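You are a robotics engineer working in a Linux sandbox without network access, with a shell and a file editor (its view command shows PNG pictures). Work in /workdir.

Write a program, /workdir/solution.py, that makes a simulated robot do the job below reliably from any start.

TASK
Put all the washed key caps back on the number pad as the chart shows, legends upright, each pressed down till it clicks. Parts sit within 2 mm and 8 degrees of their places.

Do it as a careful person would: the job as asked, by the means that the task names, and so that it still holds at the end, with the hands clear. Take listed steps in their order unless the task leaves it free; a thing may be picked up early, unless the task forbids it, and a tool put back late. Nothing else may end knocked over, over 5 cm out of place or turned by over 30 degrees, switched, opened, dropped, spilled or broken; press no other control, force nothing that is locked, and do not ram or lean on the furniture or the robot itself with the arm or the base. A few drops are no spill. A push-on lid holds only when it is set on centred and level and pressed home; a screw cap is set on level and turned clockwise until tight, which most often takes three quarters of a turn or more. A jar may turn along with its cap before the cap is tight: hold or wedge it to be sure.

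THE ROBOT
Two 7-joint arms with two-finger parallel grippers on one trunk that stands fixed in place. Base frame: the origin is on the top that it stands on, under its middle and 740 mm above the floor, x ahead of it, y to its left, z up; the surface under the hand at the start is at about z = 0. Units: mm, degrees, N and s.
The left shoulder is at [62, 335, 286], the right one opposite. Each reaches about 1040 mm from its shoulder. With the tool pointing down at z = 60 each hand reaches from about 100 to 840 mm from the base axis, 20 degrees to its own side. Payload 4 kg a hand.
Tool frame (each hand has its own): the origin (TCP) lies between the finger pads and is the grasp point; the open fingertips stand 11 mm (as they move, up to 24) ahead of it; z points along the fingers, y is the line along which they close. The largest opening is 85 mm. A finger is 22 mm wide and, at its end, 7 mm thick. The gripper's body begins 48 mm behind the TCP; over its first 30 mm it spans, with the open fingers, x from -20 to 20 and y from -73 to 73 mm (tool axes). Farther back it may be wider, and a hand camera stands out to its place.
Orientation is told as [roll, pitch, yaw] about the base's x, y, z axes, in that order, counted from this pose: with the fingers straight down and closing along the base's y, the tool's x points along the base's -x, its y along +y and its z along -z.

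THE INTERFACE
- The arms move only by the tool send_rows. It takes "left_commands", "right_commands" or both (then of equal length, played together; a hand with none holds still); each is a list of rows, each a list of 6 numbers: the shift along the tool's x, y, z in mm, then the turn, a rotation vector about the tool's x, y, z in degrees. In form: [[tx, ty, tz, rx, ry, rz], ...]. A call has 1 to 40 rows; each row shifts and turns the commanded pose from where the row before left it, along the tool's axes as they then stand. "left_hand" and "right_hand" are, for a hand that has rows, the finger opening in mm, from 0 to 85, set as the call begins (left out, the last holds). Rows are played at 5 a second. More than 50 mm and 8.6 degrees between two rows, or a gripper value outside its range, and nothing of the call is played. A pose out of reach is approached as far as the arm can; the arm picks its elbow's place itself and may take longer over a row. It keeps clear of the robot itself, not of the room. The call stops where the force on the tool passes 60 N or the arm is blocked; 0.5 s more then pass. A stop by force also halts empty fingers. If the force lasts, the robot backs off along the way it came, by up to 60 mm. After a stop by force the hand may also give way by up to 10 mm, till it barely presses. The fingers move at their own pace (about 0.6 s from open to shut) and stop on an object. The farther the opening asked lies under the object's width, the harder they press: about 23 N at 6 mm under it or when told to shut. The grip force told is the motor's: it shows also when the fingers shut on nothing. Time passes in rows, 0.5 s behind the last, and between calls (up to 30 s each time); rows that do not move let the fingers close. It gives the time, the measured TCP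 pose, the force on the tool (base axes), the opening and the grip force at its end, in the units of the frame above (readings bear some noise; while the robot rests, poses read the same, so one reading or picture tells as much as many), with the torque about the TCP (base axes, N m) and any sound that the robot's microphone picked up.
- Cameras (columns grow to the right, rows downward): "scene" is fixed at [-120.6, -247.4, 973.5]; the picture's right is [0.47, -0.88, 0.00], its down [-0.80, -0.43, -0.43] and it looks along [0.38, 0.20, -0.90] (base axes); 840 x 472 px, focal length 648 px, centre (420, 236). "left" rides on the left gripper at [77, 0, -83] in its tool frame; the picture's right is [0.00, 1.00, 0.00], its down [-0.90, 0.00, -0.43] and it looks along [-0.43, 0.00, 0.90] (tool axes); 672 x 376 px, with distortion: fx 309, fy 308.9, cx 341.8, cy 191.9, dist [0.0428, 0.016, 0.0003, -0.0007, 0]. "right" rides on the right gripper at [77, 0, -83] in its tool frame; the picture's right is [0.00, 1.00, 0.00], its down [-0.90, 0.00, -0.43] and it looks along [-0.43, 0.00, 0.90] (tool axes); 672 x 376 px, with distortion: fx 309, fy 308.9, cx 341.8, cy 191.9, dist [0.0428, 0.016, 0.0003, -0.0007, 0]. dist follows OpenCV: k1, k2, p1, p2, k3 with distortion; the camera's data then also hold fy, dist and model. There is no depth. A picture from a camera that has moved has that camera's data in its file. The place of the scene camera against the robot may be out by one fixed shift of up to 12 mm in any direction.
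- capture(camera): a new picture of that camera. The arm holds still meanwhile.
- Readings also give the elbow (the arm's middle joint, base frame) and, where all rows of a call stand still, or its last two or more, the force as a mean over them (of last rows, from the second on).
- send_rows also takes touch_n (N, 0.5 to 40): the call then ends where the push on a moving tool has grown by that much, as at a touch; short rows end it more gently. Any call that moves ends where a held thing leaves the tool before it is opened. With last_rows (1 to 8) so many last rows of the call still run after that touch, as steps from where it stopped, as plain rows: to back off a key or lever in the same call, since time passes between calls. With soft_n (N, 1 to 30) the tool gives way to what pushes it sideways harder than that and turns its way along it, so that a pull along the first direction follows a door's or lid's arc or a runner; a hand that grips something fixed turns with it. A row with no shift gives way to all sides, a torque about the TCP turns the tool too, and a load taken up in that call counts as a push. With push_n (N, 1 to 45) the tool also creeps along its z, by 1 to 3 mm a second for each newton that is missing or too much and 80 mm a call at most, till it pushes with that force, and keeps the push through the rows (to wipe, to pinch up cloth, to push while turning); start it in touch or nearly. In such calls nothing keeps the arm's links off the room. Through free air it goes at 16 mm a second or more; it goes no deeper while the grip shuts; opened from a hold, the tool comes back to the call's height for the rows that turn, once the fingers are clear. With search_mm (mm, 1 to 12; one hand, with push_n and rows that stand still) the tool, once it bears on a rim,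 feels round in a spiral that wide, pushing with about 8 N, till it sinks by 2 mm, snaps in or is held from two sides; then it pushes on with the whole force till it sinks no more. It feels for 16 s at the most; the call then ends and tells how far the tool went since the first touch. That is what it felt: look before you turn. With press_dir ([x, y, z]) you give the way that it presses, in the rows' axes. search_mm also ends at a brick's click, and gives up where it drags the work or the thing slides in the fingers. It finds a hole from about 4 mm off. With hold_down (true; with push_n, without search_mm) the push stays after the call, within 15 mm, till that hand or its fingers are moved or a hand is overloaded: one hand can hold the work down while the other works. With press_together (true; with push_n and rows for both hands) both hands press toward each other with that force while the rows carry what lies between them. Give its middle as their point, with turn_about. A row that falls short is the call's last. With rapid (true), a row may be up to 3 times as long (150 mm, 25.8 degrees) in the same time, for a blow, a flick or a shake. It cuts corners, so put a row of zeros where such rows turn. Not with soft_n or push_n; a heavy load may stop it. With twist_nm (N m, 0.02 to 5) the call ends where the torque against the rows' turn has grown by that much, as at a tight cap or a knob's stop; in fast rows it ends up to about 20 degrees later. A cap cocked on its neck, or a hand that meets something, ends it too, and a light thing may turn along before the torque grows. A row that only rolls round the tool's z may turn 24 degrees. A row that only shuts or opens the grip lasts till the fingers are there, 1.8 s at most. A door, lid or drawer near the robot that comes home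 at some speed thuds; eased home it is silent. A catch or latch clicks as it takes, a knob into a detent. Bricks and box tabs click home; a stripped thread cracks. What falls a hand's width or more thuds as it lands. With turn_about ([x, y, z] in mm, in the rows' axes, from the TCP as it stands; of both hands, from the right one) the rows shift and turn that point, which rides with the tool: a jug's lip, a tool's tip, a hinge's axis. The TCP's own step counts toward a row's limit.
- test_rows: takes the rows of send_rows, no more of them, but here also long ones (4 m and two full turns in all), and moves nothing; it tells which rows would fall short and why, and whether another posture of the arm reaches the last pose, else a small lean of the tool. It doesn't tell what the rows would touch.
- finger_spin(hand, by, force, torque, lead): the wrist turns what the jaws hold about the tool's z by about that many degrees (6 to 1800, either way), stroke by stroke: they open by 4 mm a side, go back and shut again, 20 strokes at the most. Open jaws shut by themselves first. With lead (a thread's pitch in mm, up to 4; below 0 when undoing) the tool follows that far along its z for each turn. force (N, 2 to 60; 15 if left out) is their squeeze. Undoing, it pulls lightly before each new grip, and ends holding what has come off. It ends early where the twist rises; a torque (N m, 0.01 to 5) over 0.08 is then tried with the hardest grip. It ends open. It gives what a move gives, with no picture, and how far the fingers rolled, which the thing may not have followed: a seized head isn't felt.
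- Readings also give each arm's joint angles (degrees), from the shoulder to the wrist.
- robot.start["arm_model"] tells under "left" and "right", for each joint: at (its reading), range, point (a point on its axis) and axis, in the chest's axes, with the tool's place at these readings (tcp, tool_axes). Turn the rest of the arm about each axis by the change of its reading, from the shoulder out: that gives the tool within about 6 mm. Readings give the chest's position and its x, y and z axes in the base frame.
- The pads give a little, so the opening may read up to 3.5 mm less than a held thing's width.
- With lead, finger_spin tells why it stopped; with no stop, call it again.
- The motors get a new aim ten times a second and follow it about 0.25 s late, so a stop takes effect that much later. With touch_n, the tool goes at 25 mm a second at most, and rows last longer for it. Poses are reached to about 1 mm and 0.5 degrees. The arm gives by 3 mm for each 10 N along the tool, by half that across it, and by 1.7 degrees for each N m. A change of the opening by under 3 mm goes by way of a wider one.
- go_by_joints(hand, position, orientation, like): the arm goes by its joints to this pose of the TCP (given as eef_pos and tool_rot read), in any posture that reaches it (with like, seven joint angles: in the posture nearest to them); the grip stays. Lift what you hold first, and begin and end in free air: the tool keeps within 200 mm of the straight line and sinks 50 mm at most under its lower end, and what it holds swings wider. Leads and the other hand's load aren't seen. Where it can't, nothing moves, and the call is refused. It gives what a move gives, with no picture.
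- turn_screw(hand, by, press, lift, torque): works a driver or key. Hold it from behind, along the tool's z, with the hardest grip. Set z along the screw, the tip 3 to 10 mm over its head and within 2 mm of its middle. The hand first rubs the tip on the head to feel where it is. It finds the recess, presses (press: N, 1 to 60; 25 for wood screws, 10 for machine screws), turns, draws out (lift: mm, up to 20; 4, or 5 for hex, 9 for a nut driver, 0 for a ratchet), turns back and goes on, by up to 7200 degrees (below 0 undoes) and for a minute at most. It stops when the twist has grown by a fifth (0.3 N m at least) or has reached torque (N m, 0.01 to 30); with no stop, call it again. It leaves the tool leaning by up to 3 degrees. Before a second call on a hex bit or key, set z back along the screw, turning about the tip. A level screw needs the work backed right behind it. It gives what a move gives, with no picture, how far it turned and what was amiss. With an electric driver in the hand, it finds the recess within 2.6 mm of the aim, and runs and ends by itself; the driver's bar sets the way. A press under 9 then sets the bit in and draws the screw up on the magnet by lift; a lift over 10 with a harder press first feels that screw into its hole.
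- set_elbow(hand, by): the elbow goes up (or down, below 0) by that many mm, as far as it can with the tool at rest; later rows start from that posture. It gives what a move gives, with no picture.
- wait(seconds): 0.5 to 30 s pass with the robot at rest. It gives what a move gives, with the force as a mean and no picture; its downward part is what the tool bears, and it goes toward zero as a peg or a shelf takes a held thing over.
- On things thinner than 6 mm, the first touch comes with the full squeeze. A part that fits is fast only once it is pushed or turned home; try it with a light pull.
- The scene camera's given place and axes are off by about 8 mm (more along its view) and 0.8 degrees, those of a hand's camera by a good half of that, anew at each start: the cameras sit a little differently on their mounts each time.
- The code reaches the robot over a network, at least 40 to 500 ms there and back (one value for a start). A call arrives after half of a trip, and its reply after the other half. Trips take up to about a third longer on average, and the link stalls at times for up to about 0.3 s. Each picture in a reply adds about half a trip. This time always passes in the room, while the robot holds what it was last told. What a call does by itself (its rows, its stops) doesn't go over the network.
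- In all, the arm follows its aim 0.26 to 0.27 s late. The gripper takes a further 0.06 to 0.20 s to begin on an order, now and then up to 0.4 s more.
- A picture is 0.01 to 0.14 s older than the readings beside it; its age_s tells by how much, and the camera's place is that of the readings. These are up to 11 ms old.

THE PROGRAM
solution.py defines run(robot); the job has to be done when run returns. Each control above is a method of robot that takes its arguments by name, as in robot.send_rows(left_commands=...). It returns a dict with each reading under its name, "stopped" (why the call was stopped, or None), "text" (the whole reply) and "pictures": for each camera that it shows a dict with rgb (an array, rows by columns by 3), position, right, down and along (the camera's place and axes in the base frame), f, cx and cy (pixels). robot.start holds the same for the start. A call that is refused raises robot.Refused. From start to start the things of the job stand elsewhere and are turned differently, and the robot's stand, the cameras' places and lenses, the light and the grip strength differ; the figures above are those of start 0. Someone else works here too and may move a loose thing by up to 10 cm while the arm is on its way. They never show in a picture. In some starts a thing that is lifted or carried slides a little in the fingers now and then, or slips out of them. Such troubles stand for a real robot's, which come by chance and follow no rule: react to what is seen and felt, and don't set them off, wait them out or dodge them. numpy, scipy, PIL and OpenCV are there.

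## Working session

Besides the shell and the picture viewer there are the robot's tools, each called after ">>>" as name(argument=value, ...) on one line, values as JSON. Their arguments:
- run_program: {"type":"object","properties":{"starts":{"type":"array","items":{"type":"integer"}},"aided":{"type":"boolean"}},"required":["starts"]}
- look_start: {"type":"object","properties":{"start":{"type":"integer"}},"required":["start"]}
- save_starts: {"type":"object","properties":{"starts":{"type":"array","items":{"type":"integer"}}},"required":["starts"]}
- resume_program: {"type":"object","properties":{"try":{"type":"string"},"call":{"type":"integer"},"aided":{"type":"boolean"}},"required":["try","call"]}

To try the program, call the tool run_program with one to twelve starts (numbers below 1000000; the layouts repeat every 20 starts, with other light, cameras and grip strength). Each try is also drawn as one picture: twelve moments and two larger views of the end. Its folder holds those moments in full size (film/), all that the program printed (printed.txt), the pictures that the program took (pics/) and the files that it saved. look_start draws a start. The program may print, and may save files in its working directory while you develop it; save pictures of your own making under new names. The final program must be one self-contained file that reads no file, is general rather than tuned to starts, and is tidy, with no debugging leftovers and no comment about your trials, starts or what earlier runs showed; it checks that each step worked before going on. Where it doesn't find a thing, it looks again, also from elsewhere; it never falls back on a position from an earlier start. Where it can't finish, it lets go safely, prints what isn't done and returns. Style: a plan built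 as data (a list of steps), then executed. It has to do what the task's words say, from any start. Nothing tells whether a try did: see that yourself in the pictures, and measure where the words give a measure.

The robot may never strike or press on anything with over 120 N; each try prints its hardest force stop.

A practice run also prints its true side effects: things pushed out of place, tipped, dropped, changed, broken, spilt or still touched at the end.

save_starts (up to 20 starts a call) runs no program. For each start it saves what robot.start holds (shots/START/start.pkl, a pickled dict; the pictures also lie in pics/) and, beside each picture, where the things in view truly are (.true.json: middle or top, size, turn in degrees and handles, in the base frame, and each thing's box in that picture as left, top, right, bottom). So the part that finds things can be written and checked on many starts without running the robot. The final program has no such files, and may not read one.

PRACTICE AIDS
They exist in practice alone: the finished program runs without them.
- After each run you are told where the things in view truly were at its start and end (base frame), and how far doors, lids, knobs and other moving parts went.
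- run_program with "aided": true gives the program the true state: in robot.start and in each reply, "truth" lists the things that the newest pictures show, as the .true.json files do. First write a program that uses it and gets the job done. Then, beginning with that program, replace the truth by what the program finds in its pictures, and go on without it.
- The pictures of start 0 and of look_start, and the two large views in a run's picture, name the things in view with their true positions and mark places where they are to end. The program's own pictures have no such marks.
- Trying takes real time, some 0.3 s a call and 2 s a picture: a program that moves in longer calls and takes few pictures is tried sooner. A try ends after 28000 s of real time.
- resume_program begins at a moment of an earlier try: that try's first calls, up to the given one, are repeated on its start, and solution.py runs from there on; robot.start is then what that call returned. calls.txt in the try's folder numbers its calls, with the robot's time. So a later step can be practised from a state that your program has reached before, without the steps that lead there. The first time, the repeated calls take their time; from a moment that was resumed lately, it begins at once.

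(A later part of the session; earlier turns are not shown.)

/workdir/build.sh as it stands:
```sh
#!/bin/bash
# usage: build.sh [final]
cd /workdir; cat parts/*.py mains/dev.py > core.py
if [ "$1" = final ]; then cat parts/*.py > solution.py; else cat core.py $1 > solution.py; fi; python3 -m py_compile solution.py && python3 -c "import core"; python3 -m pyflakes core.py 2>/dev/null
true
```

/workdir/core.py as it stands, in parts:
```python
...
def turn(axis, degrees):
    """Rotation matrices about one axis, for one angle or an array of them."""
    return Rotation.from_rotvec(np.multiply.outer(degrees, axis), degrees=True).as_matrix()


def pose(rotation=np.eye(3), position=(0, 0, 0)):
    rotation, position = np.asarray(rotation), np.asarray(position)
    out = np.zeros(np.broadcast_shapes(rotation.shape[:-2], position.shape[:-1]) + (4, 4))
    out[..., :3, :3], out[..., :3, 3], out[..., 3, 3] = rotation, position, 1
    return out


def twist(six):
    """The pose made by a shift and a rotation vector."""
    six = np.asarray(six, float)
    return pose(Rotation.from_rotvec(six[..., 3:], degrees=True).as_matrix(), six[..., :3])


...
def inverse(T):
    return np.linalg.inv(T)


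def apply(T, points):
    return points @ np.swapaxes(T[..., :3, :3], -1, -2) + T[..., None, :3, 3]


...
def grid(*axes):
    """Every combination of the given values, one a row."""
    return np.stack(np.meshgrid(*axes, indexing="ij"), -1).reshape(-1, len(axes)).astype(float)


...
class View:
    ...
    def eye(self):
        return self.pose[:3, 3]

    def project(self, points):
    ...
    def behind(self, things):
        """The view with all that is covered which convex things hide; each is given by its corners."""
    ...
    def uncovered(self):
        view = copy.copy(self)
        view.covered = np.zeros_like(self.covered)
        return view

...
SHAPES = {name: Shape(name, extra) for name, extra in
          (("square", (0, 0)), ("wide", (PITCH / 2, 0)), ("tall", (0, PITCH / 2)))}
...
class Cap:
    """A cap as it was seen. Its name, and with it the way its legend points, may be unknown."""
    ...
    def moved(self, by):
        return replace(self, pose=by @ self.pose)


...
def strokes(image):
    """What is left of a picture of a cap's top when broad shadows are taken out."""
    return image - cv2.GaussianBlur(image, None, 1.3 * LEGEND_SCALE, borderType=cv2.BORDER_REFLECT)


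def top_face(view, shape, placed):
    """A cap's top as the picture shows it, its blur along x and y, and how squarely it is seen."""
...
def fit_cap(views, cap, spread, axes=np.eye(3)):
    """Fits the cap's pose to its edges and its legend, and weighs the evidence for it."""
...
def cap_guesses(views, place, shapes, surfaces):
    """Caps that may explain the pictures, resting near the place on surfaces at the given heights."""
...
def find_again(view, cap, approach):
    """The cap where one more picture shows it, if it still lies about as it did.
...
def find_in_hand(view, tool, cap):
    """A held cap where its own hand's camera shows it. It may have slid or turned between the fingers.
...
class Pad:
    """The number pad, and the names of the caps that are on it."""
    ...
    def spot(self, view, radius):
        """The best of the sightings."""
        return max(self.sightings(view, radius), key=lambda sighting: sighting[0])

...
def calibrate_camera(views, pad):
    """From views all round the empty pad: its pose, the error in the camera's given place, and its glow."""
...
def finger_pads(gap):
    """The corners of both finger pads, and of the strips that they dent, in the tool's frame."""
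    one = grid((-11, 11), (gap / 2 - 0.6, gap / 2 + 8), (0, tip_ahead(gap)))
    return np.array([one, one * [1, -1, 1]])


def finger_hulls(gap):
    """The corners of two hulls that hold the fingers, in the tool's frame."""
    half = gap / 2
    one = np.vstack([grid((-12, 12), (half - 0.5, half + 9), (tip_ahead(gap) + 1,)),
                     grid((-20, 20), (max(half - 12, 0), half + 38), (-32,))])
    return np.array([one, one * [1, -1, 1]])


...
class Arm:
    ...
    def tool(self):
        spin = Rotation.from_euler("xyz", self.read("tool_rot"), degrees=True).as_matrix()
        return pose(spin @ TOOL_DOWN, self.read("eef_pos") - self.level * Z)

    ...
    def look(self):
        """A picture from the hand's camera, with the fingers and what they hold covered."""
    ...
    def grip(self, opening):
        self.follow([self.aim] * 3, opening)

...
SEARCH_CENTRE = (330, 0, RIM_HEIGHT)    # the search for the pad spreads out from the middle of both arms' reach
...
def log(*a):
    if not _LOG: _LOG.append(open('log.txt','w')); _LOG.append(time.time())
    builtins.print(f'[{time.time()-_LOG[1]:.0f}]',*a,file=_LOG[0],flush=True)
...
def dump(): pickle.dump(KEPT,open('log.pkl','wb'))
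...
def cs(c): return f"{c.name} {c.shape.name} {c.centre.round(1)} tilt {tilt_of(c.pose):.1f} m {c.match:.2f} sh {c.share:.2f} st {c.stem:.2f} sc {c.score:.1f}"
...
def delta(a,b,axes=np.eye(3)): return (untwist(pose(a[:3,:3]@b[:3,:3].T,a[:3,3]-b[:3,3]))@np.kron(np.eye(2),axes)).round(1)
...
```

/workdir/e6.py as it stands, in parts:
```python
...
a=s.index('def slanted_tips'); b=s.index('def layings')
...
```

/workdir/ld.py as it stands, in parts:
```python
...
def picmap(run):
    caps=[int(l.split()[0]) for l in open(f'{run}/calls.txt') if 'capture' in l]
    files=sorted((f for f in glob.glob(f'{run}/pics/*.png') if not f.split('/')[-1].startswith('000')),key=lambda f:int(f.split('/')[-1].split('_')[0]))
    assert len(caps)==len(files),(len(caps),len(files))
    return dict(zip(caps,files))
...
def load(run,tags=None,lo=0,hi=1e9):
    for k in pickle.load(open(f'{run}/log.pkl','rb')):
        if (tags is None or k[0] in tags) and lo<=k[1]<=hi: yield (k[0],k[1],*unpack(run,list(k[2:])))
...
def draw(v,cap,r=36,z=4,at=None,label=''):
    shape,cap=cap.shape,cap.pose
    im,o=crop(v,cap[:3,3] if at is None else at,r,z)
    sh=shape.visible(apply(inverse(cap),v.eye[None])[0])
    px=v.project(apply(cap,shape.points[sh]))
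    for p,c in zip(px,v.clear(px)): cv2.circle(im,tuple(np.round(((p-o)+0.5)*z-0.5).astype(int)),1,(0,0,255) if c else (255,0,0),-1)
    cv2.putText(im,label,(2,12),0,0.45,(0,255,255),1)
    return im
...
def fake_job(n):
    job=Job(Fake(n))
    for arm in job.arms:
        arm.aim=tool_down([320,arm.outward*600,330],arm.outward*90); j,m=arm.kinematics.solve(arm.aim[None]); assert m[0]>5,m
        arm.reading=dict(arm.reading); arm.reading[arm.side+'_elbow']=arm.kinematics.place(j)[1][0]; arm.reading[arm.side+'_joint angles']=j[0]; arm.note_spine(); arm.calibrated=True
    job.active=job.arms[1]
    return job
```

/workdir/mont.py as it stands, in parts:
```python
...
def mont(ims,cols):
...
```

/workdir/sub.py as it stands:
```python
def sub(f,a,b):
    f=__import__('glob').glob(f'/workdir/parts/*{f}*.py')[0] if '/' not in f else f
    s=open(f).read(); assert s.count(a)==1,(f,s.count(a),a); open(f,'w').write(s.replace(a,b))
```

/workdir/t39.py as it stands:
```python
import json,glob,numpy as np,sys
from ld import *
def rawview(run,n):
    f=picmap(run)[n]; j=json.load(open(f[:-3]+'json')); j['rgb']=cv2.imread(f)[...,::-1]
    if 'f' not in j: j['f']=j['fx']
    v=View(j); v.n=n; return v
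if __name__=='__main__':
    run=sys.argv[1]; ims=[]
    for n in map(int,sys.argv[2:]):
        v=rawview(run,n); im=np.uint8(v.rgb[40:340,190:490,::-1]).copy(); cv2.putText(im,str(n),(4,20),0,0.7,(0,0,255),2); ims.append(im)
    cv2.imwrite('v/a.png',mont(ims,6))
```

View /workdir/v/a.png

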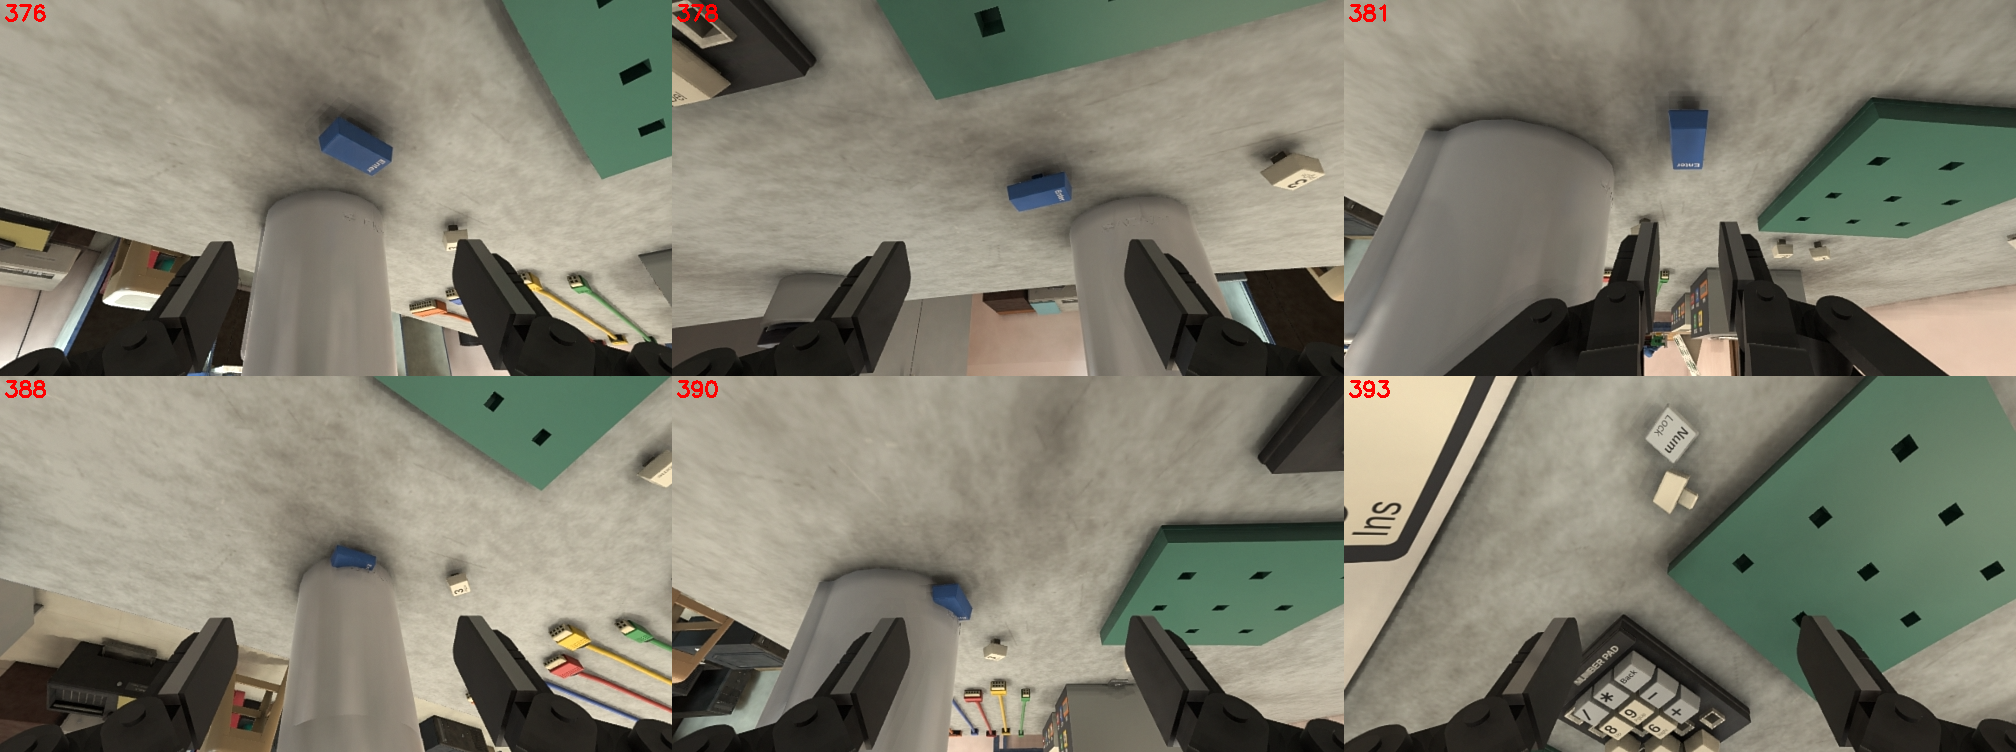

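```bash
cd /workdir && python3 - <<'E'
from t39 import *
ims=[]
for run in ['runs/031_start432','runs/030_start419']:
    for n,f in sorted(picmap(run).items()):
        im=cv2.imread(f); r=im[215:330,325:360].reshape(-1,3).astype(float)
        if np.mean(r[:,0]>1.5*r[:,2]+5)>0.55:
            c=cv2.resize(im[150:376,262:422],None,fx=2,fy=2,interpolation=cv2.INTER_CUBIC); cv2.putText(c,run[-3:]+' '+str(n),(4,20),0,0.7,(0,0,255),2); ims.append(c)
cv2.imwrite('v/a.png',mont(ims,6))
E
cat mains/exp6.py; sed -n 1,75p parts/20_view.py
```

```text
import os,re
_insert=Job.insert; _dropped=[]; _rng=np.random.default_rng(int(time.time()*1000)%100000); _T0=time.time()
def insert(self,errand):
    arm=errand.grip.arm; name=errand.cap.name
    if name in _dropped or len(self.pad.seated)<11 or len(_dropped)>=5 or time.time()-_T0>2700: return _insert(self,errand)
    self.travel(arm,over_seat(self.pad,arm.load,SEAT_HOVER))
    _dropped.append(name)
    c=arm.load.moved(arm.tool).centre
    goal=self.pad.cap(_rng.choice(self.pad.free)).centre+[*_rng.uniform(-11,11,2),0]
    T=pose(position=c)@pose(turn(Z,_rng.uniform(-25,25))@turn(unit(np.append(_rng.normal(size=2),0)),_rng.uniform(0,20)))@pose(position=-c)@arm.aim
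    T=shifted(T,[*(goal-c)[:2],_rng.uniform(3,25)])
    arm.move(T); log('PRINT dropping',name,arm.load.moved(arm.tool).centre)
    arm.grip(30); arm.opening=30
    raise Trouble('dropped on purpose')
insert.__name__='insert'
Job.insert=insert
_examine=Job.examine
def examine(self,errand):
    if time.time()-_T0>3600: raise KeyError('out of time')
    return _examine(self,errand)
Job.examine=examine


# ---------------------------------------------------------------- pictures

DIRECTIONS = 12
CAMERA_ERRORS = range(-21, 22, 7)   # how far along its axis a hand's camera may be from its given place


class View:
    """A picture and the camera that took it."""

    def __init__(self, picture, correction=np.eye(4), glow=0.0):
        self.rgb = picture["rgb"].astype(np.float32)
        self.gray = self.rgb.mean(2)
        axes = np.column_stack([picture["right"], picture["down"], picture["along"]])
        self.given = pose(Rotation.from_matrix(axes).as_matrix(), picture["position"])
        self.pose = self.given @ correction
        self.focal = np.array([picture["f"], picture.get("fy", picture["f"])])
        self.centre = np.array([picture["cx"], picture["cy"]])
        self.lens = picture.get("dist", np.zeros(5))
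        self.glow = glow        # by how many pixels light things spread over dark ones
        self.covered = np.zeros(self.gray.shape, np.uint8)

    @property
    def eye(self):
        return self.pose[:3, 3]

    def project(self, points):
        q = (points - self.eye) @ self.pose[:3, :3]
        depth = np.maximum(q[..., 2], 1.0)
        x, y = np.clip(q[..., 0] / depth, -3, 3), np.clip(q[..., 1] / depth, -3, 3)
        k1, k2, p1, p2, k3 = self.lens
        r2 = x * x + y * y
        gain = 1 + r2 * (k1 + r2 * (k2 + r2 * k3))
        u = x * gain + 2 * p1 * x * y + p2 * (r2 + 2 * x * x)
        v = y * gain + 2 * p2 * x * y + p1 * (r2 + 2 * y * y)
        return np.stack([u, v], -1) * self.focal + self.centre

    def scale(self, points):
        """Pixels for each mm, at the points."""
        return self.focal[0] / np.maximum((points - self.eye) @ self.pose[:3, 2], 1.0)

    def outline(self, corners):
        return cv2.convexHull(np.int32(np.rint(self.project(corners))))

    def behind(self, things):
        """The view with all that is covered which convex things hide; each is given by its corners."""
        view = copy.copy(self)
        view.covered = self.covered.copy()
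        for corners in things:
            if ((corners - self.eye) @ self.pose[:3, 2]).min() > 15:
                cv2.fillConvexPoly(view.covered, self.outline(corners), 1)
        return view

    def advanced(self, by):
        """The view with its camera so much farther along its axis."""
        view = copy.copy(self)
        view.pose = self.pose @ pose(position=by * Z)
        return view

    def uncovered(self):
        view = copy.copy(self)
        view.covered = np.zeros_like(self.covered)
        return view

    def clear(self, pixels):
        """Whether the pixels lie well inside the picture and are not covered."""
        last = np.subtract(self.gray.shape[::-1], 1)
        index = np.clip(np.rint(pixels), 0, last).astype(int)
        return np.all((index > 2) & (index < last - 2), -1) & (self.covered[index[..., 1], index[..., 0]] == 0)

    def overlooks(self, points):
        """Whether the points show in the picture, and from well above."""
        sight = self.eye - points
        return self.clear(self.project(points)) & (np.linalg.norm(sight[..., :2], axis=-1) < 1.3 * sight[..., 2])
```

View /workdir/v/a.png

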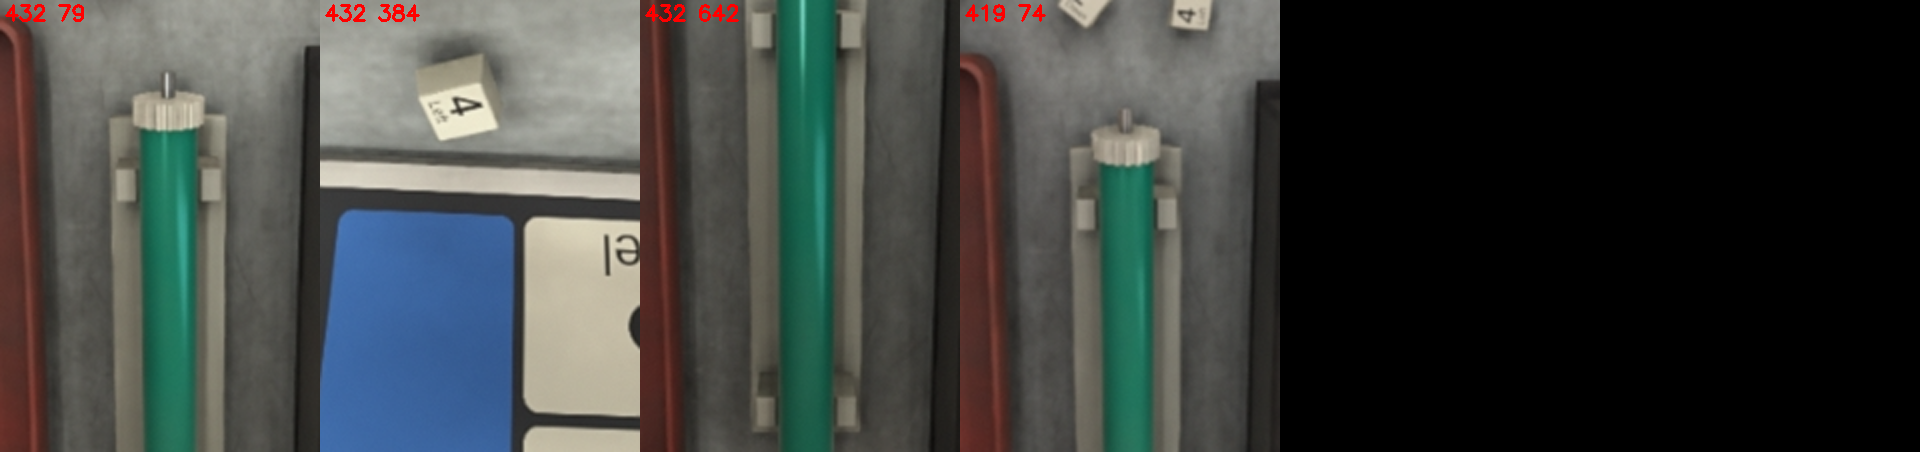

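```bash
cd /workdir && python3 - <<'E'
from t39 import *
ims=[]
for run,seat in [('runs/031_start432',(273,-137)),('runs/030_start419',(275,-186))]:
    for n,f in sorted(picmap(run).items()):
        if n<100: continue
        j=json.load(open(f[:-3]+'json'))
        tcp=np.array(j['position'])+np.array(j['down'])*(0.9*77-0.43*83)+np.array(j['along'])*(0.43*77+0.9*83)
        if np.linalg.norm(tcp[:2]-seat)<11 and 70<tcp[2]<85:
            im=cv2.imread(f)
            c=cv2.resize(im[150:376,262:422],None,fx=2,fy=2,interpolation=cv2.INTER_CUBIC); cv2.putText(c,run[-3:]+' '+str(n),(4,20),0,0.7,(0,0,255),2); ims.append(c)
cv2.imwrite('v/a.png',mont(ims,6))
E
```

```text
(no output)
```

View /workdir/v/a.png

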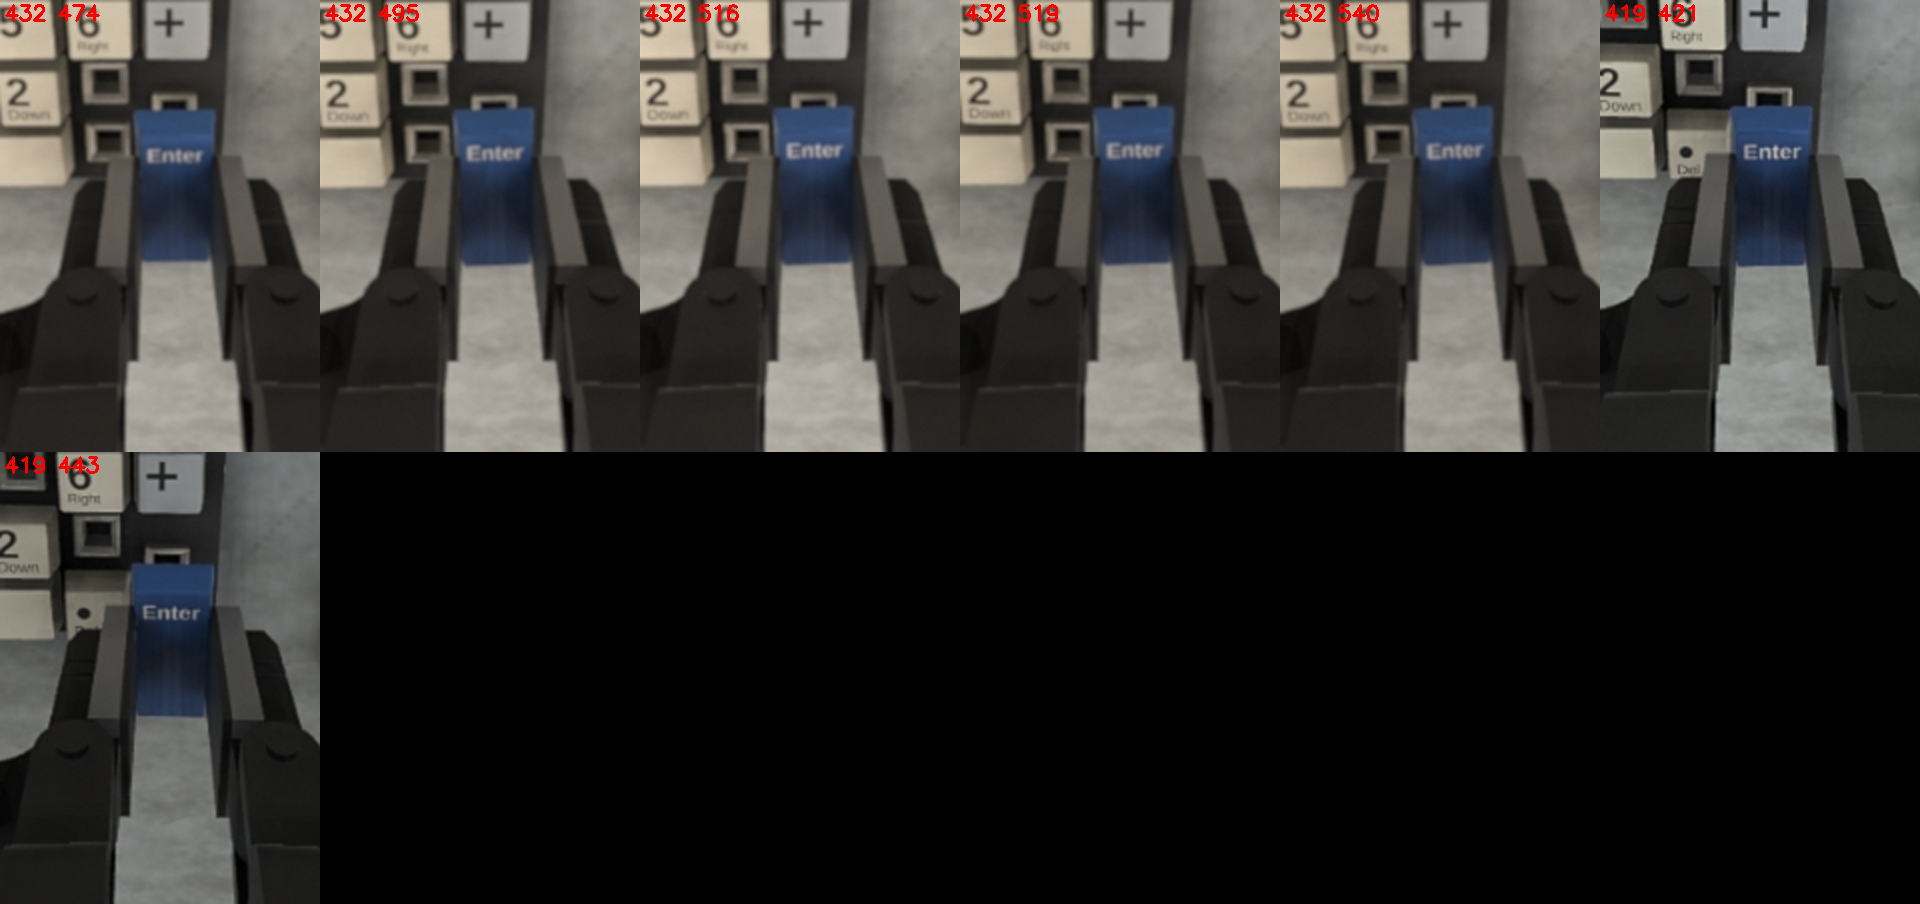

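```bash
cd /workdir && grep -h -A1 "seen .* \(tall\|wide\)" runs/02[2-9]*/log.txt | grep "seen" | awk '{print}' | grep -E " 4[0-9]\.[0-9 ]?\]" | sed -E 's/.*seen (\S+) (\S+) .*tilt/\1 \2 tilt/' | sort | awk '{print $1,$2,$4,$6,$8,$12}' | column -c 200 | head -50; grep -h "seen" runs/02[2-9]*/log.txt | grep square | grep -E " 4[0-9]\.[0-9 ]?\]" | sed -E 's/.*seen (\S+) .* m (\S+) sh (\S+).*/\3 \2 \1/' | sort | head -24 | column -c 200; sed -n 76,110p parts/20_view.py
```

```text
    def sample(self, points, image=None):
        """The picture's values at a two-dimensional array of points in the room."""
        return pixel_values(self.gray if image is None else image, self.project(points))

    @cached_property
    def slopes(self):
        """The products xx, xy and yy of the picture's slopes, relative to its brightness."""
        tones = cv2.GaussianBlur(np.log(self.rgb + 25), None, 0.8)
        dx, dy = (cv2.Sobel(tones, cv2.CV_32F, k, 1 - k) / 8 for k in (1, 0))
        return [cv2.GaussianBlur(part.mean(2), None, 0.5) for part in (dx * dx, dx * dy, dy * dy)]

    @cached_property
    def edges(self):
        """For each direction and pixel, how clearly an edge with that normal passes, from 0 to 255."""
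        xx, xy, yy = self.slopes
        angles = np.linspace(0, 2 * np.pi, DIRECTIONS, endpoint=False, dtype=np.float32)[:, None, None]
        energy = xx + yy + 1e-12
        aligned = np.maximum(((xx - yy) * np.cos(angles) + 2 * xy * np.sin(angles)) / energy, 0) ** 2
        return (255 * aligned * energy / (energy + 0.018 ** 2)).astype(np.uint8)


def pixel_values(image, pixels):
    return cv2.remap(image, pixels.astype(np.float32), None, cv2.INTER_CUBIC,
                     borderMode=cv2.BORDER_REPLICATE)


def edge_profiles(view, image, points, outward, along, reach):
    """How the picture changes across model edges, every quarter of a pixel.

    Gives the edges' pixels, their normals in the picture, the offsets along these
    and the fall of the picture's value at each offset.
    """
    pixels = view.project(points)
    tangent = unit(view.project(points + 0.1 * along) - pixels)bash: column: command not found
bash: column: command not found
```

```bash
cd /workdir && ls runs | tr '\n' ' ' | cut -c1-600; python3 - <<'E'
import glob,re
L=[]
for f in glob.glob('runs/*/log.txt'):
    step=''
    for l in open(f):
        if 'STEP' in l: step=l.split()[2]
        m=re.search(r'seen (.+) (square|tall|wide) \[.*tilt (\S+) m (\S+) sh (\S+) st',l)
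        if m and step=='insert': L.append((m[2],m[1],float(m[4]),float(m[5]),f[5:-8]))
import numpy as np
for s in ('tall','wide','square'):
    A=[x for x in L if x[0]==s]
    print(s,len(A),'unnamed',sum(x[1]=='None' for x in A),'share pct',np.percentile([x[3] for x in A],[0,2,10,50]).round(2),'match',np.percentile([x[2] for x in A],[0,2,10,50]).round(2))
    print([x[1:] for x in sorted(A,key=lambda x:x[3])[:7]])
E
```

```text
002_start0 004_start0 005_start0 006_start0 007_start22 007_start29 008_start24 008_start26 008_start27 008_start28 008_start30 008_start33 008_start36 008_start39 009_start0 009_start7 010_start40 010_start42 011_start40 011_start42 012_start0 013_start41 013_start48 013_start50 013_start59 014_start41 015_start41 016_start41 017_start43 017_start44 017_start47 017_start53 017_start55 017_start56 018_start15 018_start4 019_start2 019_start5 019_start6 019_start9 020_start11 020_start12 020_start5 021_start0 021_start1 021_start47 021_start68 021_start70 021_start74 022_start68 022_start77 022
tall 85 unnamed 9 share pct [0.36 0.46 0.56 0.67] match [0.39 0.4  0.62 0.88]
[('None', 0.39, 0.36, '020_start12'), ('None', 0.45, 0.46, '020_start12'), ('None', 0.44, 0.46, '023_start107'), ('Enter', 0.83, 0.48, '024_start131'), ('None', 0.41, 0.48, '023_start107'), ('Enter', 0.81, 0.52, '020_start5'), ('None', 0.44, 0.55, '020_start12')]
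wide 84 unnamed 6 share pct [0.44 0.48 0.62 0.72] match [0.07 0.53 0.89 0.94]
[('None', 0.55, 0.44, '029_start200'), ('None', 0.55, 0.45, '029_start200'), ('None', 0.56, 0.5, '029_start200'), ('None', 0.07, 0.59, '020_start5'), ('0', 0.94, 0.59, '029_start200'), ('0', 0.95, 0.62, '019_start2'), ('0', 0.93, 0.62, '020_start12')]
square 1485 unnamed 19 share pct [0.51 0.62 0.71 0.83] match [0.36 0.76 0.87 0.94]
[('6', 0.96, 0.51, '019_start5'), ('8', 0.96, 0.53, '020_start12'), ('+', 0.94, 0.55, '020_start11'), ('5', 0.92, 0.55, '026_start339'), ('4', 0.85, 0.55, '017_start47'), ('8', 0.96, 0.56, '024_start137'), ('+', 0.93, 0.57, '022_start79')]
```

```bash
cd /workdir && cat > off.py <<'E'
from t39 import *
import os
def corrections(run):
    if os.path.exists(run+'/corr.pkl'): return pickle.load(open(run+'/corr.pkl','rb'))
    pm=picmap(run); ns=sorted(pm)
    sc=[n for n in ns if 'scene' in pm[n]][0]
    pad=Pad(pose(position=SEARCH_CENTRE)); pad.pose=pad.spot(rawview(run,sc),280)[1]
    out={}
    for side in('left','right'):
        m=[n for n in ns if side in pm[n]]
        # the first eight close together after the touch
        k=next(i for i in range(len(m)) if m[i+7]-m[i]<=19 and m[i+1]-m[i]<=3)
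        vs=[rawview(run,n) for n in m[k:k+8]]
        pad.pose,c,g=calibrate_camera(vs,pad); out[side]=(c,g)
    out['pad']=pad.pose
    pickle.dump(out,open(run+'/corr.pkl','wb')); return out
_job=fake_job(0); MOUNT=_job.arms[1].mount
def calview(run,n,gap=85):
    v=rawview(run,n); side='left' if 'left' in picmap(run)[n] else 'right'
    c,v.glow=corrections(run)[side]; v.pose=v.given@c; v.tool=v.given@inverse(MOUNT)
    return v.behind(apply(v.tool,finger_hulls(gap)))
E
cat > t48.py <<'E'
from off import *
ims=[]
for run,ns in [('runs/031_start432',(474,495,516,519,540)),('runs/030_start419',(421,443))]:
    for n in ns:
        v=calview(run,n); tool=v.tool
        b=v.uncovered().behind(apply(tool,finger_pads(16.2)))
        P=corrections(run)['pad'].copy(); P[:3,3]=apply(tool,np.array([[0,0,28.6]]))[0]
        P[:3,:3]=np.column_stack([-tool[:3,1]*np.sign(tool[1,1]),tool[:3,0]*np.sign(tool[0,0]),-tool[:3,2]])
        cap=Cap(SHAPES['tall'],P,'Enter')
        firm=fit_cap([b],cap,(1.5,0.5,0.35,0.7,2,1),tool[:3,:3]); print(n,cs(firm),delta(firm.pose,cap.pose,tool[:3,:3]))
        try: r=find_in_hand(b,tool,cap); print('   ok',delta(r.pose,cap.pose,tool[:3,:3]))
        except Trouble as t: print('   ',t)
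        face=top_face(b,firm.shape,firm.pose)[0]; s=strokes(np.log(face[2:-2,2:-2]+10))
        im=draw(b,firm,50,3); f=cv2.resize(np.uint8(np.clip(128+s*250,0,255)),(120,300))
        ims.append(np.hstack([im,cv2.cvtColor(f,8)]))
cv2.imwrite('v/a.png',mont(ims,4))
E
time python3 t48.py
```

```text
474 Enter tall [ 272.4 -137.5   46.6] tilt 1.2 m 0.86 sh 0.62 st 0.00 sc 14.4 [ 0.8 -0.2  0.  -0.1  1.  -0.2]
   ok [ 0.8 -0.2  0.  -0.1  1.  -0.2]
495 Enter tall [ 272.4 -137.7   46.6] tilt 2.0 m 0.85 sh 0.59 st 0.00 sc 13.8 [ 0.5 -0.2 -0.2  0.  -1.9 -0.7]
   ok [ 0.5 -0.2 -0.2  0.  -1.9 -0.7]
516 Enter tall [ 272.2 -137.7   46.7] tilt 2.5 m 0.85 sh 0.60 st 0.00 sc 14.5 [ 0.8 -0.3 -0.1 -0.1 -2.6 -0.5]
   ok [ 0.8 -0.3 -0.1 -0.1 -2.6 -0.5]
519 Enter tall [ 272.3 -137.4   46.9] tilt 2.3 m 0.85 sh 0.57 st 0.00 sc 13.3 [ 0.9 -0.3 -0.2 -0.  -2.4 -0.5]
   ok [ 0.9 -0.3 -0.2 -0.  -2.4 -0.5]
540 Enter tall [ 272.7 -137.4   47.2] tilt 2.4 m 0.84 sh 0.60 st 0.00 sc 14.1 [ 0.8 -0.2 -0.1  0.1 -2.6 -1. ]
   ok [ 0.8 -0.2 -0.1  0.1 -2.6 -1. ]
421 None tall [ 273.2 -188.9   48.1] tilt 1.6 m 0.38 sh 0.44 st 0.00 sc -3.1 [ 0.6  0.5 -0.1  0.2 -1.5  1.3]
    the cap isn't where it was
443 Enter tall [ 275.  -188.7   47.2] tilt 3.9 m 0.83 sh 0.75 st 0.00 sc 16.7 [ 0.  -0.2  0.  -0.1  4.  -0.6]
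   ok [ 0.  -0.2  0.  -0.1  4.  -0.6]
real	0m31.888s
user	0m32.374s
sys	0m0.332s
```

View /workdir/v/a.png

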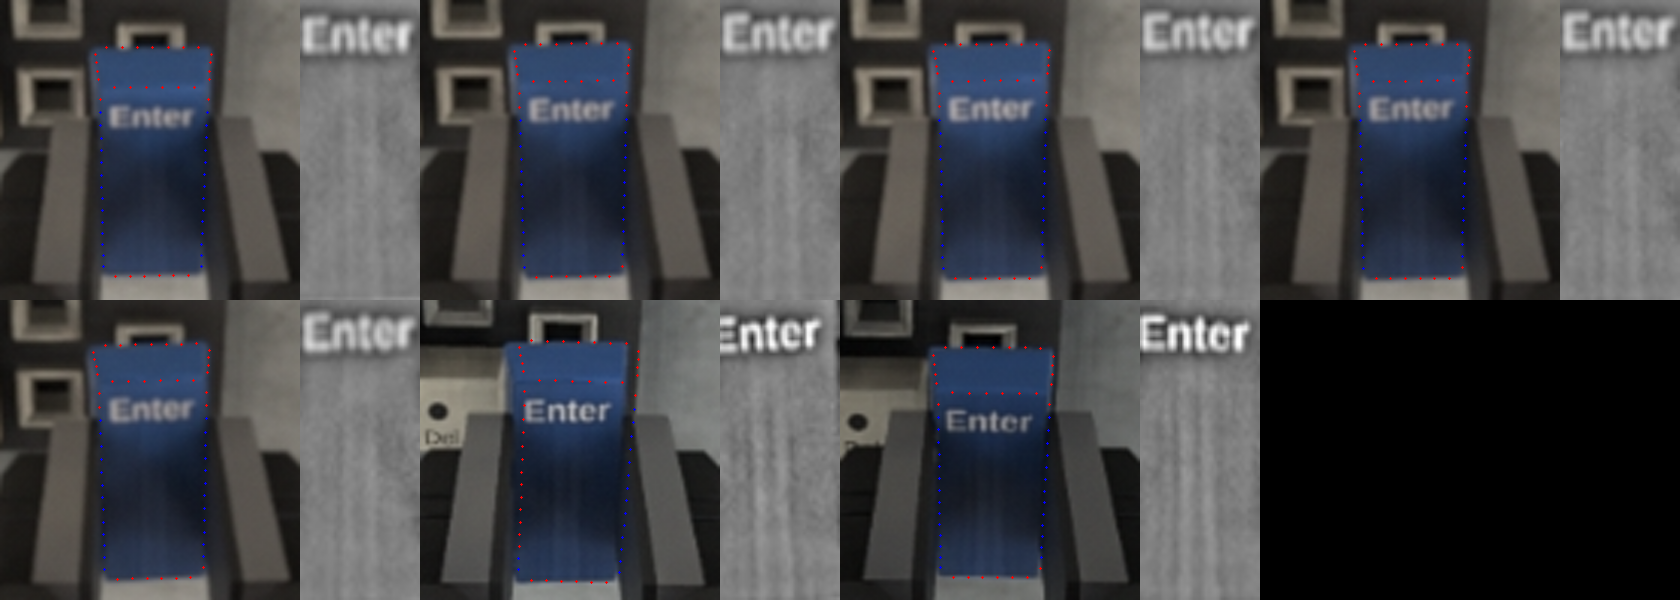

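```bash
cd /workdir && cat > t49.py <<'E'
from off import *
import core
rng=np.random.default_rng(1); seen=[]
_s=core.same_cap
core.same_cap=lambda s,k:(seen.append(s),_s(s,k))[1]
for run,ns in [('runs/031_start432',(474,495,519)),('runs/030_start419',(421,443))]:
    for n in ns:
        v=calview(run,n); tool=v.tool
        b=v.uncovered().behind(apply(tool,finger_pads(16.2)))
        P=np.eye(4); P[:3,3]=apply(tool,np.array([[0,0,28.6]]))[0]
        P[:3,:3]=np.column_stack([-tool[:3,1]*np.sign(tool[1,1]),tool[:3,0]*np.sign(tool[0,0]),-tool[:3,2]])
        out=[];bad=0;un=0
        for k in range(14):
            cap=Cap(SHAPES['tall'],P@twist(np.array([rng.normal()*0.3,rng.normal()*0.7,0,rng.normal(),0,rng.normal()*1.2])),'Enter')
            try: r=find_in_hand(b,tool,cap); out.append((inverse(tool)@r.pose@[0,0,-9,1])[:2]); un+=seen[-1].name is None
            except Trouble as t: bad+=1
        print(n,'refused',bad,'unnamed',un,'stem',np.mean(out,0),np.std(out,0))
E
time python3 t49.py
python3 - <<'E'
from sub import sub
sub('40_cap','''    firm = fit_cap([view], cap, (1.5, 0.5, 0.35, 0.7, 2, 1), axes)
    places''','''    firm = max((fit_cap([view], cap.moved(pose(position=aside * axes[:, 1])), (1.5, 0.5, 0.35, 0.7, 2, 1), axes)
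                for aside in (0, -0.8, 0.8)), key=lambda fit: fit.name is not None)
    cap = cap.moved(pose(position=(firm.name is not None) * ((firm.centre - cap.centre) @ axes[:, 1]) * axes[:, 1]))
    places''')
E
./build.sh >/dev/null; time python3 t49.py
```

```text
474 refused 0 unnamed 1 stem [ 1.  -0.2] [0.1  0.13]
495 refused 2 unnamed 2 stem [ 0.19 -0.14] [0.14 0.18]
519 refused 0 unnamed 3 stem [-0.06 -0.11] [1.19 0.21]
421 refused 8 unnamed 0 stem [ 0.24 -0.23] [0.03 0.12]
443 refused 0 unnamed 1 stem [ 0.64 -0.23] [0.09 0.22]
474 refused 0 unnamed 1 stem [ 1.  -0.2] [0.1  0.13]
495 refused 0 unnamed 1 stem [ 0.19 -0.28] [0.13 0.22]
519 refused 0 unnamed 3 stem [-0.06 -0.11] [1.19 0.21]
421 refused 2 unnamed 0 stem [ 0.27 -0.42] [0.03 0.22]
443 refused 0 unnamed 0 stem [ 0.68 -0.32] [0.1  0.22]
real	0m8.572s
user	0m8.610s
sys	0m0.148s

real	0m12.164s
user	0m12.198s
sys	0m0.160s
```

```bash
cd /workdir && python3 - <<'E'
from sub import sub
sub('40_cap','''    firm = max((fit_cap([view], cap.moved(pose(position=aside * axes[:, 1])), (1.5, 0.5, 0.35, 0.7, 2, 1), axes)
                for aside in (0, -0.8, 0.8)), key=lambda fit: fit.name is not None)
    cap = cap.moved(pose(position=(firm.name is not None) * ((firm.centre - cap.centre) @ axes[:, 1]) * axes[:, 1]))
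    places''','''    for shift in grid((0, -1, 1), (0, -0.6, 0.6), (0,)):
        firm = fit_cap([view], cap.moved(pose(position=axes @ shift)), (1.5, 0.5, 0.35, 0.7, 2, 1), axes)
        if firm.name:
            break
    places''')
sub('40_cap','''    for shift in grid((0, -1, 1), (0, -0.6, 0.6), (0,)):
        firm = fit_cap([view], cap.moved(pose(position=axes @ shift)), (1.5, 0.5, 0.35, 0.7, 2, 1), axes)
        if firm.name:
            break
''','''    firm = max((fit_cap([view], cap.moved(pose(position=axes @ shift)), (1.5, 0.5, 0.35, 0.7, 2, 1), axes)
                for shift in grid((0, -1, 1), (0, -0.6, 0.6), (0,))), key=lambda fit: fit.name is not None)
''')
E
./build.sh >/dev/null; time python3 t49.py
```

```text
474 refused 0 unnamed 0 stem [ 0.97 -0.2 ] [0.06 0.12]
495 refused 0 unnamed 0 stem [ 0.22 -0.28] [0.07 0.21]
519 refused 0 unnamed 0 stem [ 0.46 -0.18] [0.08 0.14]
421 refused 3 unnamed 0 stem [ 0.28 -0.4 ] [0.04 0.21]
443 refused 0 unnamed 0 stem [ 0.64 -0.28] [0.09 0.21]
real	0m19.921s
user	0m19.945s
sys	0m0.164s
```

```bash
cd /workdir && python3 - <<'E'
from sub import sub
sub('40_cap','''    firm = max((fit_cap([view], cap.moved(pose(position=axes @ shift)), (1.5, 0.5, 0.35, 0.7, 2, 1), axes)
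                for shift in grid((0, -1, 1), (0, -0.6, 0.6), (0,))), key=lambda fit: fit.name is not None)
''','''    fits = (fit_cap([view], cap.moved(pose(position=axes @ shift)), (1.5, 0.5, 0.35, 0.7, 2, 1), axes)
            for shift in grid((0, -1, 1), (0, -0.5, 0.5, -1, 1), (0,)))
    firm = next(fits)
    firm = firm if firm.name else next((fit for fit in fits if fit.name), firm)
''')
sub('80_job','''        errand.cap = cap = find_again(arm.look(), errand.cap, tool[:3, 2])
''','''        errand.cap = cap = self.last_look(arm, errand.cap)
''')
sub('80_job','''    def pick(self, errand):
''','''    def last_look(self, arm, cap):
        """The cap as it shows from over its grip. One that was missed from there but hasn't moved is only hidden."""
        try:
            return find_again(arm.look(), cap, arm.aim[:3, 2])
        except Trouble:
            if not any(np.linalg.norm(cap.centre - place) < 2 for place in self.missed):
                self.missed.append(cap.centre)
                raise
        return cap

    def pick(self, errand):
''')
sub('80_job','''        self.covered = set() ''','''        self.missed = []        # the places of caps that didn't show from over their grips
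        self.covered = set() ''')
E
./build.sh >/dev/null; time python3 t49.py; cat t46.py; cat parts/50_table.py; grep -n "class Post" -A22 parts/10_geom.py
```

```text
474 refused 0 unnamed 0 stem [ 0.97 -0.2 ] [0.06 0.12]
495 refused 0 unnamed 0 stem [ 0.23 -0.27] [0.07 0.19]
519 refused 0 unnamed 0 stem [ 0.47 -0.18] [0.08 0.14]
421 refused 1 unnamed 0 stem [ 0.28 -0.43] [0.04 0.21]
443 refused 0 unnamed 0 stem [ 0.64 -0.27] [0.09 0.21]
from mc import *
K=[k for k in pickle.load(open('runs/026_start310/log.pkl','rb')) if k[0]=='identify' and k[1]==560][0]
P,seated=K[-1][1:]; print(untwist(P).round(2).tolist(),seated)
job=scene('runs/024_start130'); job.pad=Pad(P,seated); job.room.set_floor(job.floor0)
cap=Cap(SHAPES['square'],pose(turn(X,-111.3),[273.8,-71.3,25.4])); print(cap.pose[:3,2],cap.corners().max(0))
e=Errand(cap.centre,cap=cap); job.errands=[e]; t=time.time(); g=job.choose_grip(e); tool=cap.pose@g.hold
print(g.arm.side,g.width,g.opening,lean_of(tool),tool,g.cost,time.time()-t)


# ---------------------------------------------------------------- the table

CELL = 2.0
ORIGIN = np.array([-60.0, -760.0])
CELLS = grid(range(380), range(700)).reshape(380, 700, 2) * CELL + ORIGIN
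MAT_HEIGHT = 13.0


def at_height(cells, height):
    return np.concatenate([cells, np.full(cells.shape[:-1] + (1,), height)], -1)


def cell_values(plan, points):
    index = np.clip(np.rint((points[..., :2] - ORIGIN) / CELL), 0, np.subtract(plan.shape[:2], 1)).astype(int)
    return plan[index[..., 0], index[..., 1]]


def disc(radius):
    return cv2.getStructuringElement(cv2.MORPH_ELLIPSE, (2 * round(radius / CELL) + 1,) * 2)


def depth_inside(mask):
    return cv2.distanceTransform(np.uint8(mask), cv2.DIST_L2, 5) * CELL


def from_above(views, height, image_of, share, cells=CELLS):
    """Lays a picture made from each view on the level plane at that height.

    Gives for each cell the value that this share of the views stay under, or NaN if none sees it.
    """
    points, layers = at_height(cells, height), []
    for view in views:
        layer = view.sample(points, np.float32(image_of(view)))
        layer[~view.overlooks(points)] = np.nan
        layers.append(layer)
    index = np.rint(np.maximum(np.isfinite(layers).sum(0) - 1, 0) * share).astype(int)
    return np.take_along_axis(np.sort(layers, 0), index[None], 0)[0]


def peaks(plan, radius, least):
    return (plan == cv2.dilate(plan, disc(radius))) & (plan > least)


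def greenness(view):
    red, green, blue = cv2.split(cv2.GaussianBlur(view.rgb, None, 0.7) + 10)
    return np.log(green / np.maximum(red, 0.9 * blue))


def find_mats(views):
    """The green drying mats, and the places on them that lie farthest from holes and edges."""
    green = np.uint8(from_above(views, MAT_HEIGHT, greenness, 0.2) > 0.12)
    solid = cv2.morphologyEx(cv2.morphologyEx(green, cv2.MORPH_CLOSE, disc(8)), cv2.MORPH_OPEN, disc(22))
    count, labels = cv2.connectedComponents(solid)
    mats = []
    for label in range(1, count):
        centre, size, angle = cv2.minAreaRect(np.float32(CELLS[labels == label]))
        half = np.array([size[0] + CELL, size[1] + CELL, MAT_HEIGHT]) / 2
        mats.append(Box(pose(turn(Z, angle), [*centre, MAT_HEIGHT / 2]), half))
    shade = from_above(views, MAT_HEIGHT, lambda view: view.gray / cv2.medianBlur(np.uint8(view.gray) | 1, 31), 0.3)
    room = cv2.GaussianBlur(depth_inside(green & solid & (shade > 0.62)), None, 1)
    return mats, at_height(CELLS[peaks(room, 16, 15)], MAT_HEIGHT)


def find_blobs(views, pad, cells=CELLS):
    """Places off the pad where the pictures show edges in more than one direction, as at a cap."""
    def cornerness(view):
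        xx, xy, yy = view.slopes
        wanted = np.uint8((greenness(view) < 0.08) & (view.covered == 0))
        cv2.fillConvexPoly(wanted, view.outline(pad.corners()), 0)
        weight = cv2.erode(wanted, np.ones((3, 3))) * (xx + yy) / ((xx + yy) ** 2 + 0.045 ** 4)
        blur = 5 * view.focal[0] / max(view.eye[2] - 13, 130)
        xx, xy, yy = (cv2.GaussianBlur(part * weight, None, blur) for part in (xx, xy, yy))
        return (xx + yy) / 2 - np.hypot((xx - yy) / 2, xy)

    plan = cv2.GaussianBlur(np.nan_to_num(from_above(views, 13, cornerness, 0.6, cells)), None, 1)
    found = peaks(plan, 10, 0.055)
    return at_height(cells[found], 13)[np.argsort(-plan[found])]


def find_floor(views, low_things):
    """The cells that bear the given low things, or the bare table round them: grained, but without edges."""
    def grain(view):
        tones = np.log(view.gray + 25)
        fine = cv2.GaussianBlur(tones, None, 1.0) - cv2.GaussianBlur(tones, None, 2.0)
        return cv2.GaussianBlur(np.abs(fine), None, 3)

    aside = np.min([thing.aside(at_height(CELLS, 0)) for thing in low_things], 0)
    ring = (aside > 15) & (aside < 60)
    edges = from_above(views, 0, lambda v: cv2.dilate(np.sqrt(v.slopes[0] + v.slopes[2]), np.ones((3, 3))), 0.6)
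    grains = from_above(views, 0, grain, 0.5)
    glare = from_above(views, 0, lambda view: view.gray, 0.6) > 235
    bare = (edges < 0.018 + 1.2 * np.nanmedian(edges[ring])) & (glare | (grains > 0.4 * np.nanmedian(grains[ring])))
    _, labels = cv2.connectedComponents(cv2.morphologyEx(np.uint8(bare), cv2.MORPH_OPEN, disc(4)), connectivity=4)
    return np.isin(labels, labels[(aside < 20) & (labels > 0)]) | (aside < 14)


def without_specks(floor):
    """The floor with the gaps filled that caps and shadows leave in it."""
    floor = cv2.morphologyEx(np.uint8(floor), cv2.MORPH_CLOSE, disc(6))
    _, gaps, sizes, _ = cv2.connectedComponentsWithStats(1 - floor, connectivity=4)
    return (floor > 0) | (sizes[gaps, cv2.CC_STAT_AREA] * CELL ** 2 < 6000)


def standing_free(floor, points):
    """For each point, the share of its surroundings that is floor."""
    ring = turn(Z, np.arange(0, 360, 15)) @ (30 * X)
    return cell_values(floor, points[..., None, :] + ring).mean(-1)
112:class Post:
113-    """An upright cylinder that stands on the table."""
114-    centre: np.ndarray
115-    radius: float
116-    top: float
117-
118-    def distance(self, points):
119-        aside = np.linalg.norm(points[..., :2] - self.centre, axis=-1) - self.radius
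120-        return np.maximum(aside, points[..., 2] - self.top)
121-
122-    def corners(self):
123-        ring = turn(Z, np.arange(0, 360, 30)) @ (self.radius * X) + [*self.centre, 0]
124-        return np.vstack([ring, ring + self.top * Z])
real	0m13.837s
user	0m13.814s
sys	0m0.192s
```

```bash
cd /workdir && sed -n 1,16p mc.py && cat > t50.py <<'E'
from off import *
run='runs/031_start479'; ims=[]
for ns in [(464,466),(464,466,468),(675,677,679,681),(766,768,770,772)]:
    vs=[calview(run,n) for n in ns]
    G=cap_guesses(vs,np.array([108,-309,13.]),[SHAPES['wide']],[0])
    c=max(G,key=lambda c:c.score); print(ns,cs(c),c.likely,c.sure)
    ims+=[draw(v,c,40,3) for v in vs[-2:]]
sh=_j=fake_job(19).arms[1].kinematics.shoulder; print(sh)
big=[]
for n in (376,381,468):
    v=calview(run,n); im=np.uint8(v.rgb[...,::-1]).copy()
    for r,col in((47,(0,0,255)),(55,(255,0,0))):
        for z in(0,60):
            for p in v.project(turn(Z,np.arange(0,360,6))@(r*X)+[sh[0],sh[1],z]): cv2.circle(im,tuple(np.int32(p).tolist()),1,col,-1)
    big.append(im[:,:640])
cv2.imwrite('v/a.png',np.vstack([mont(ims,8),np.hstack(big)]))
E
python3 t50.py
```

```text
from ld import *
import os,re
np.set_printoptions(suppress=True,precision=1,linewidth=200)
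def scene(run):
    n=int(re.search(r'start(\d+)',run)[1])%20
    f=f'v/scene_{os.path.basename(run)}.pkl'
    if not os.path.exists(f):
        _,_,views,pad=next(load(run,['survey'])); mats,spots=find_mats(views)
        F=next(load(run,['floor']))
        pickle.dump((pad.pose,mats,spots,F[2]),open(f,'wb'))
    P,mats,spots,floor=pickle.load(open(f,'rb'))
    job=fake_job(n); job.pad=Pad(P); job.mats,job.spots=mats,spots; job.room.chart_line=P[0,3]+110
    job.floor0=np.unpackbits(floor)[:380*700].reshape(380,700)>0
    return job
def sample(job,rng):
    while True:
(464, 466) None wide [ 103.9 -312.1    8.7] tilt 1.0 m 0.34 sh 0.57 st 0.25 sc 16.5 True False
(464, 466, 468) None wide [ 103.8 -312.1    8.7] tilt 0.8 m 0.36 sh 0.55 st 0.25 sc 14.2 True False
(675, 677, 679, 681) None wide [ 104.6 -311.9    8.5] tilt 2.1 m 0.39 sh 0.54 st 0.28 sc 12.2 True False
(766, 768, 770, 772) None wide [ 104.3 -311.8    8.5] tilt 0.9 m 0.40 sh 0.55 st 0.28 sc 13.0 True False
[  60.1 -330.1  285.7]
```

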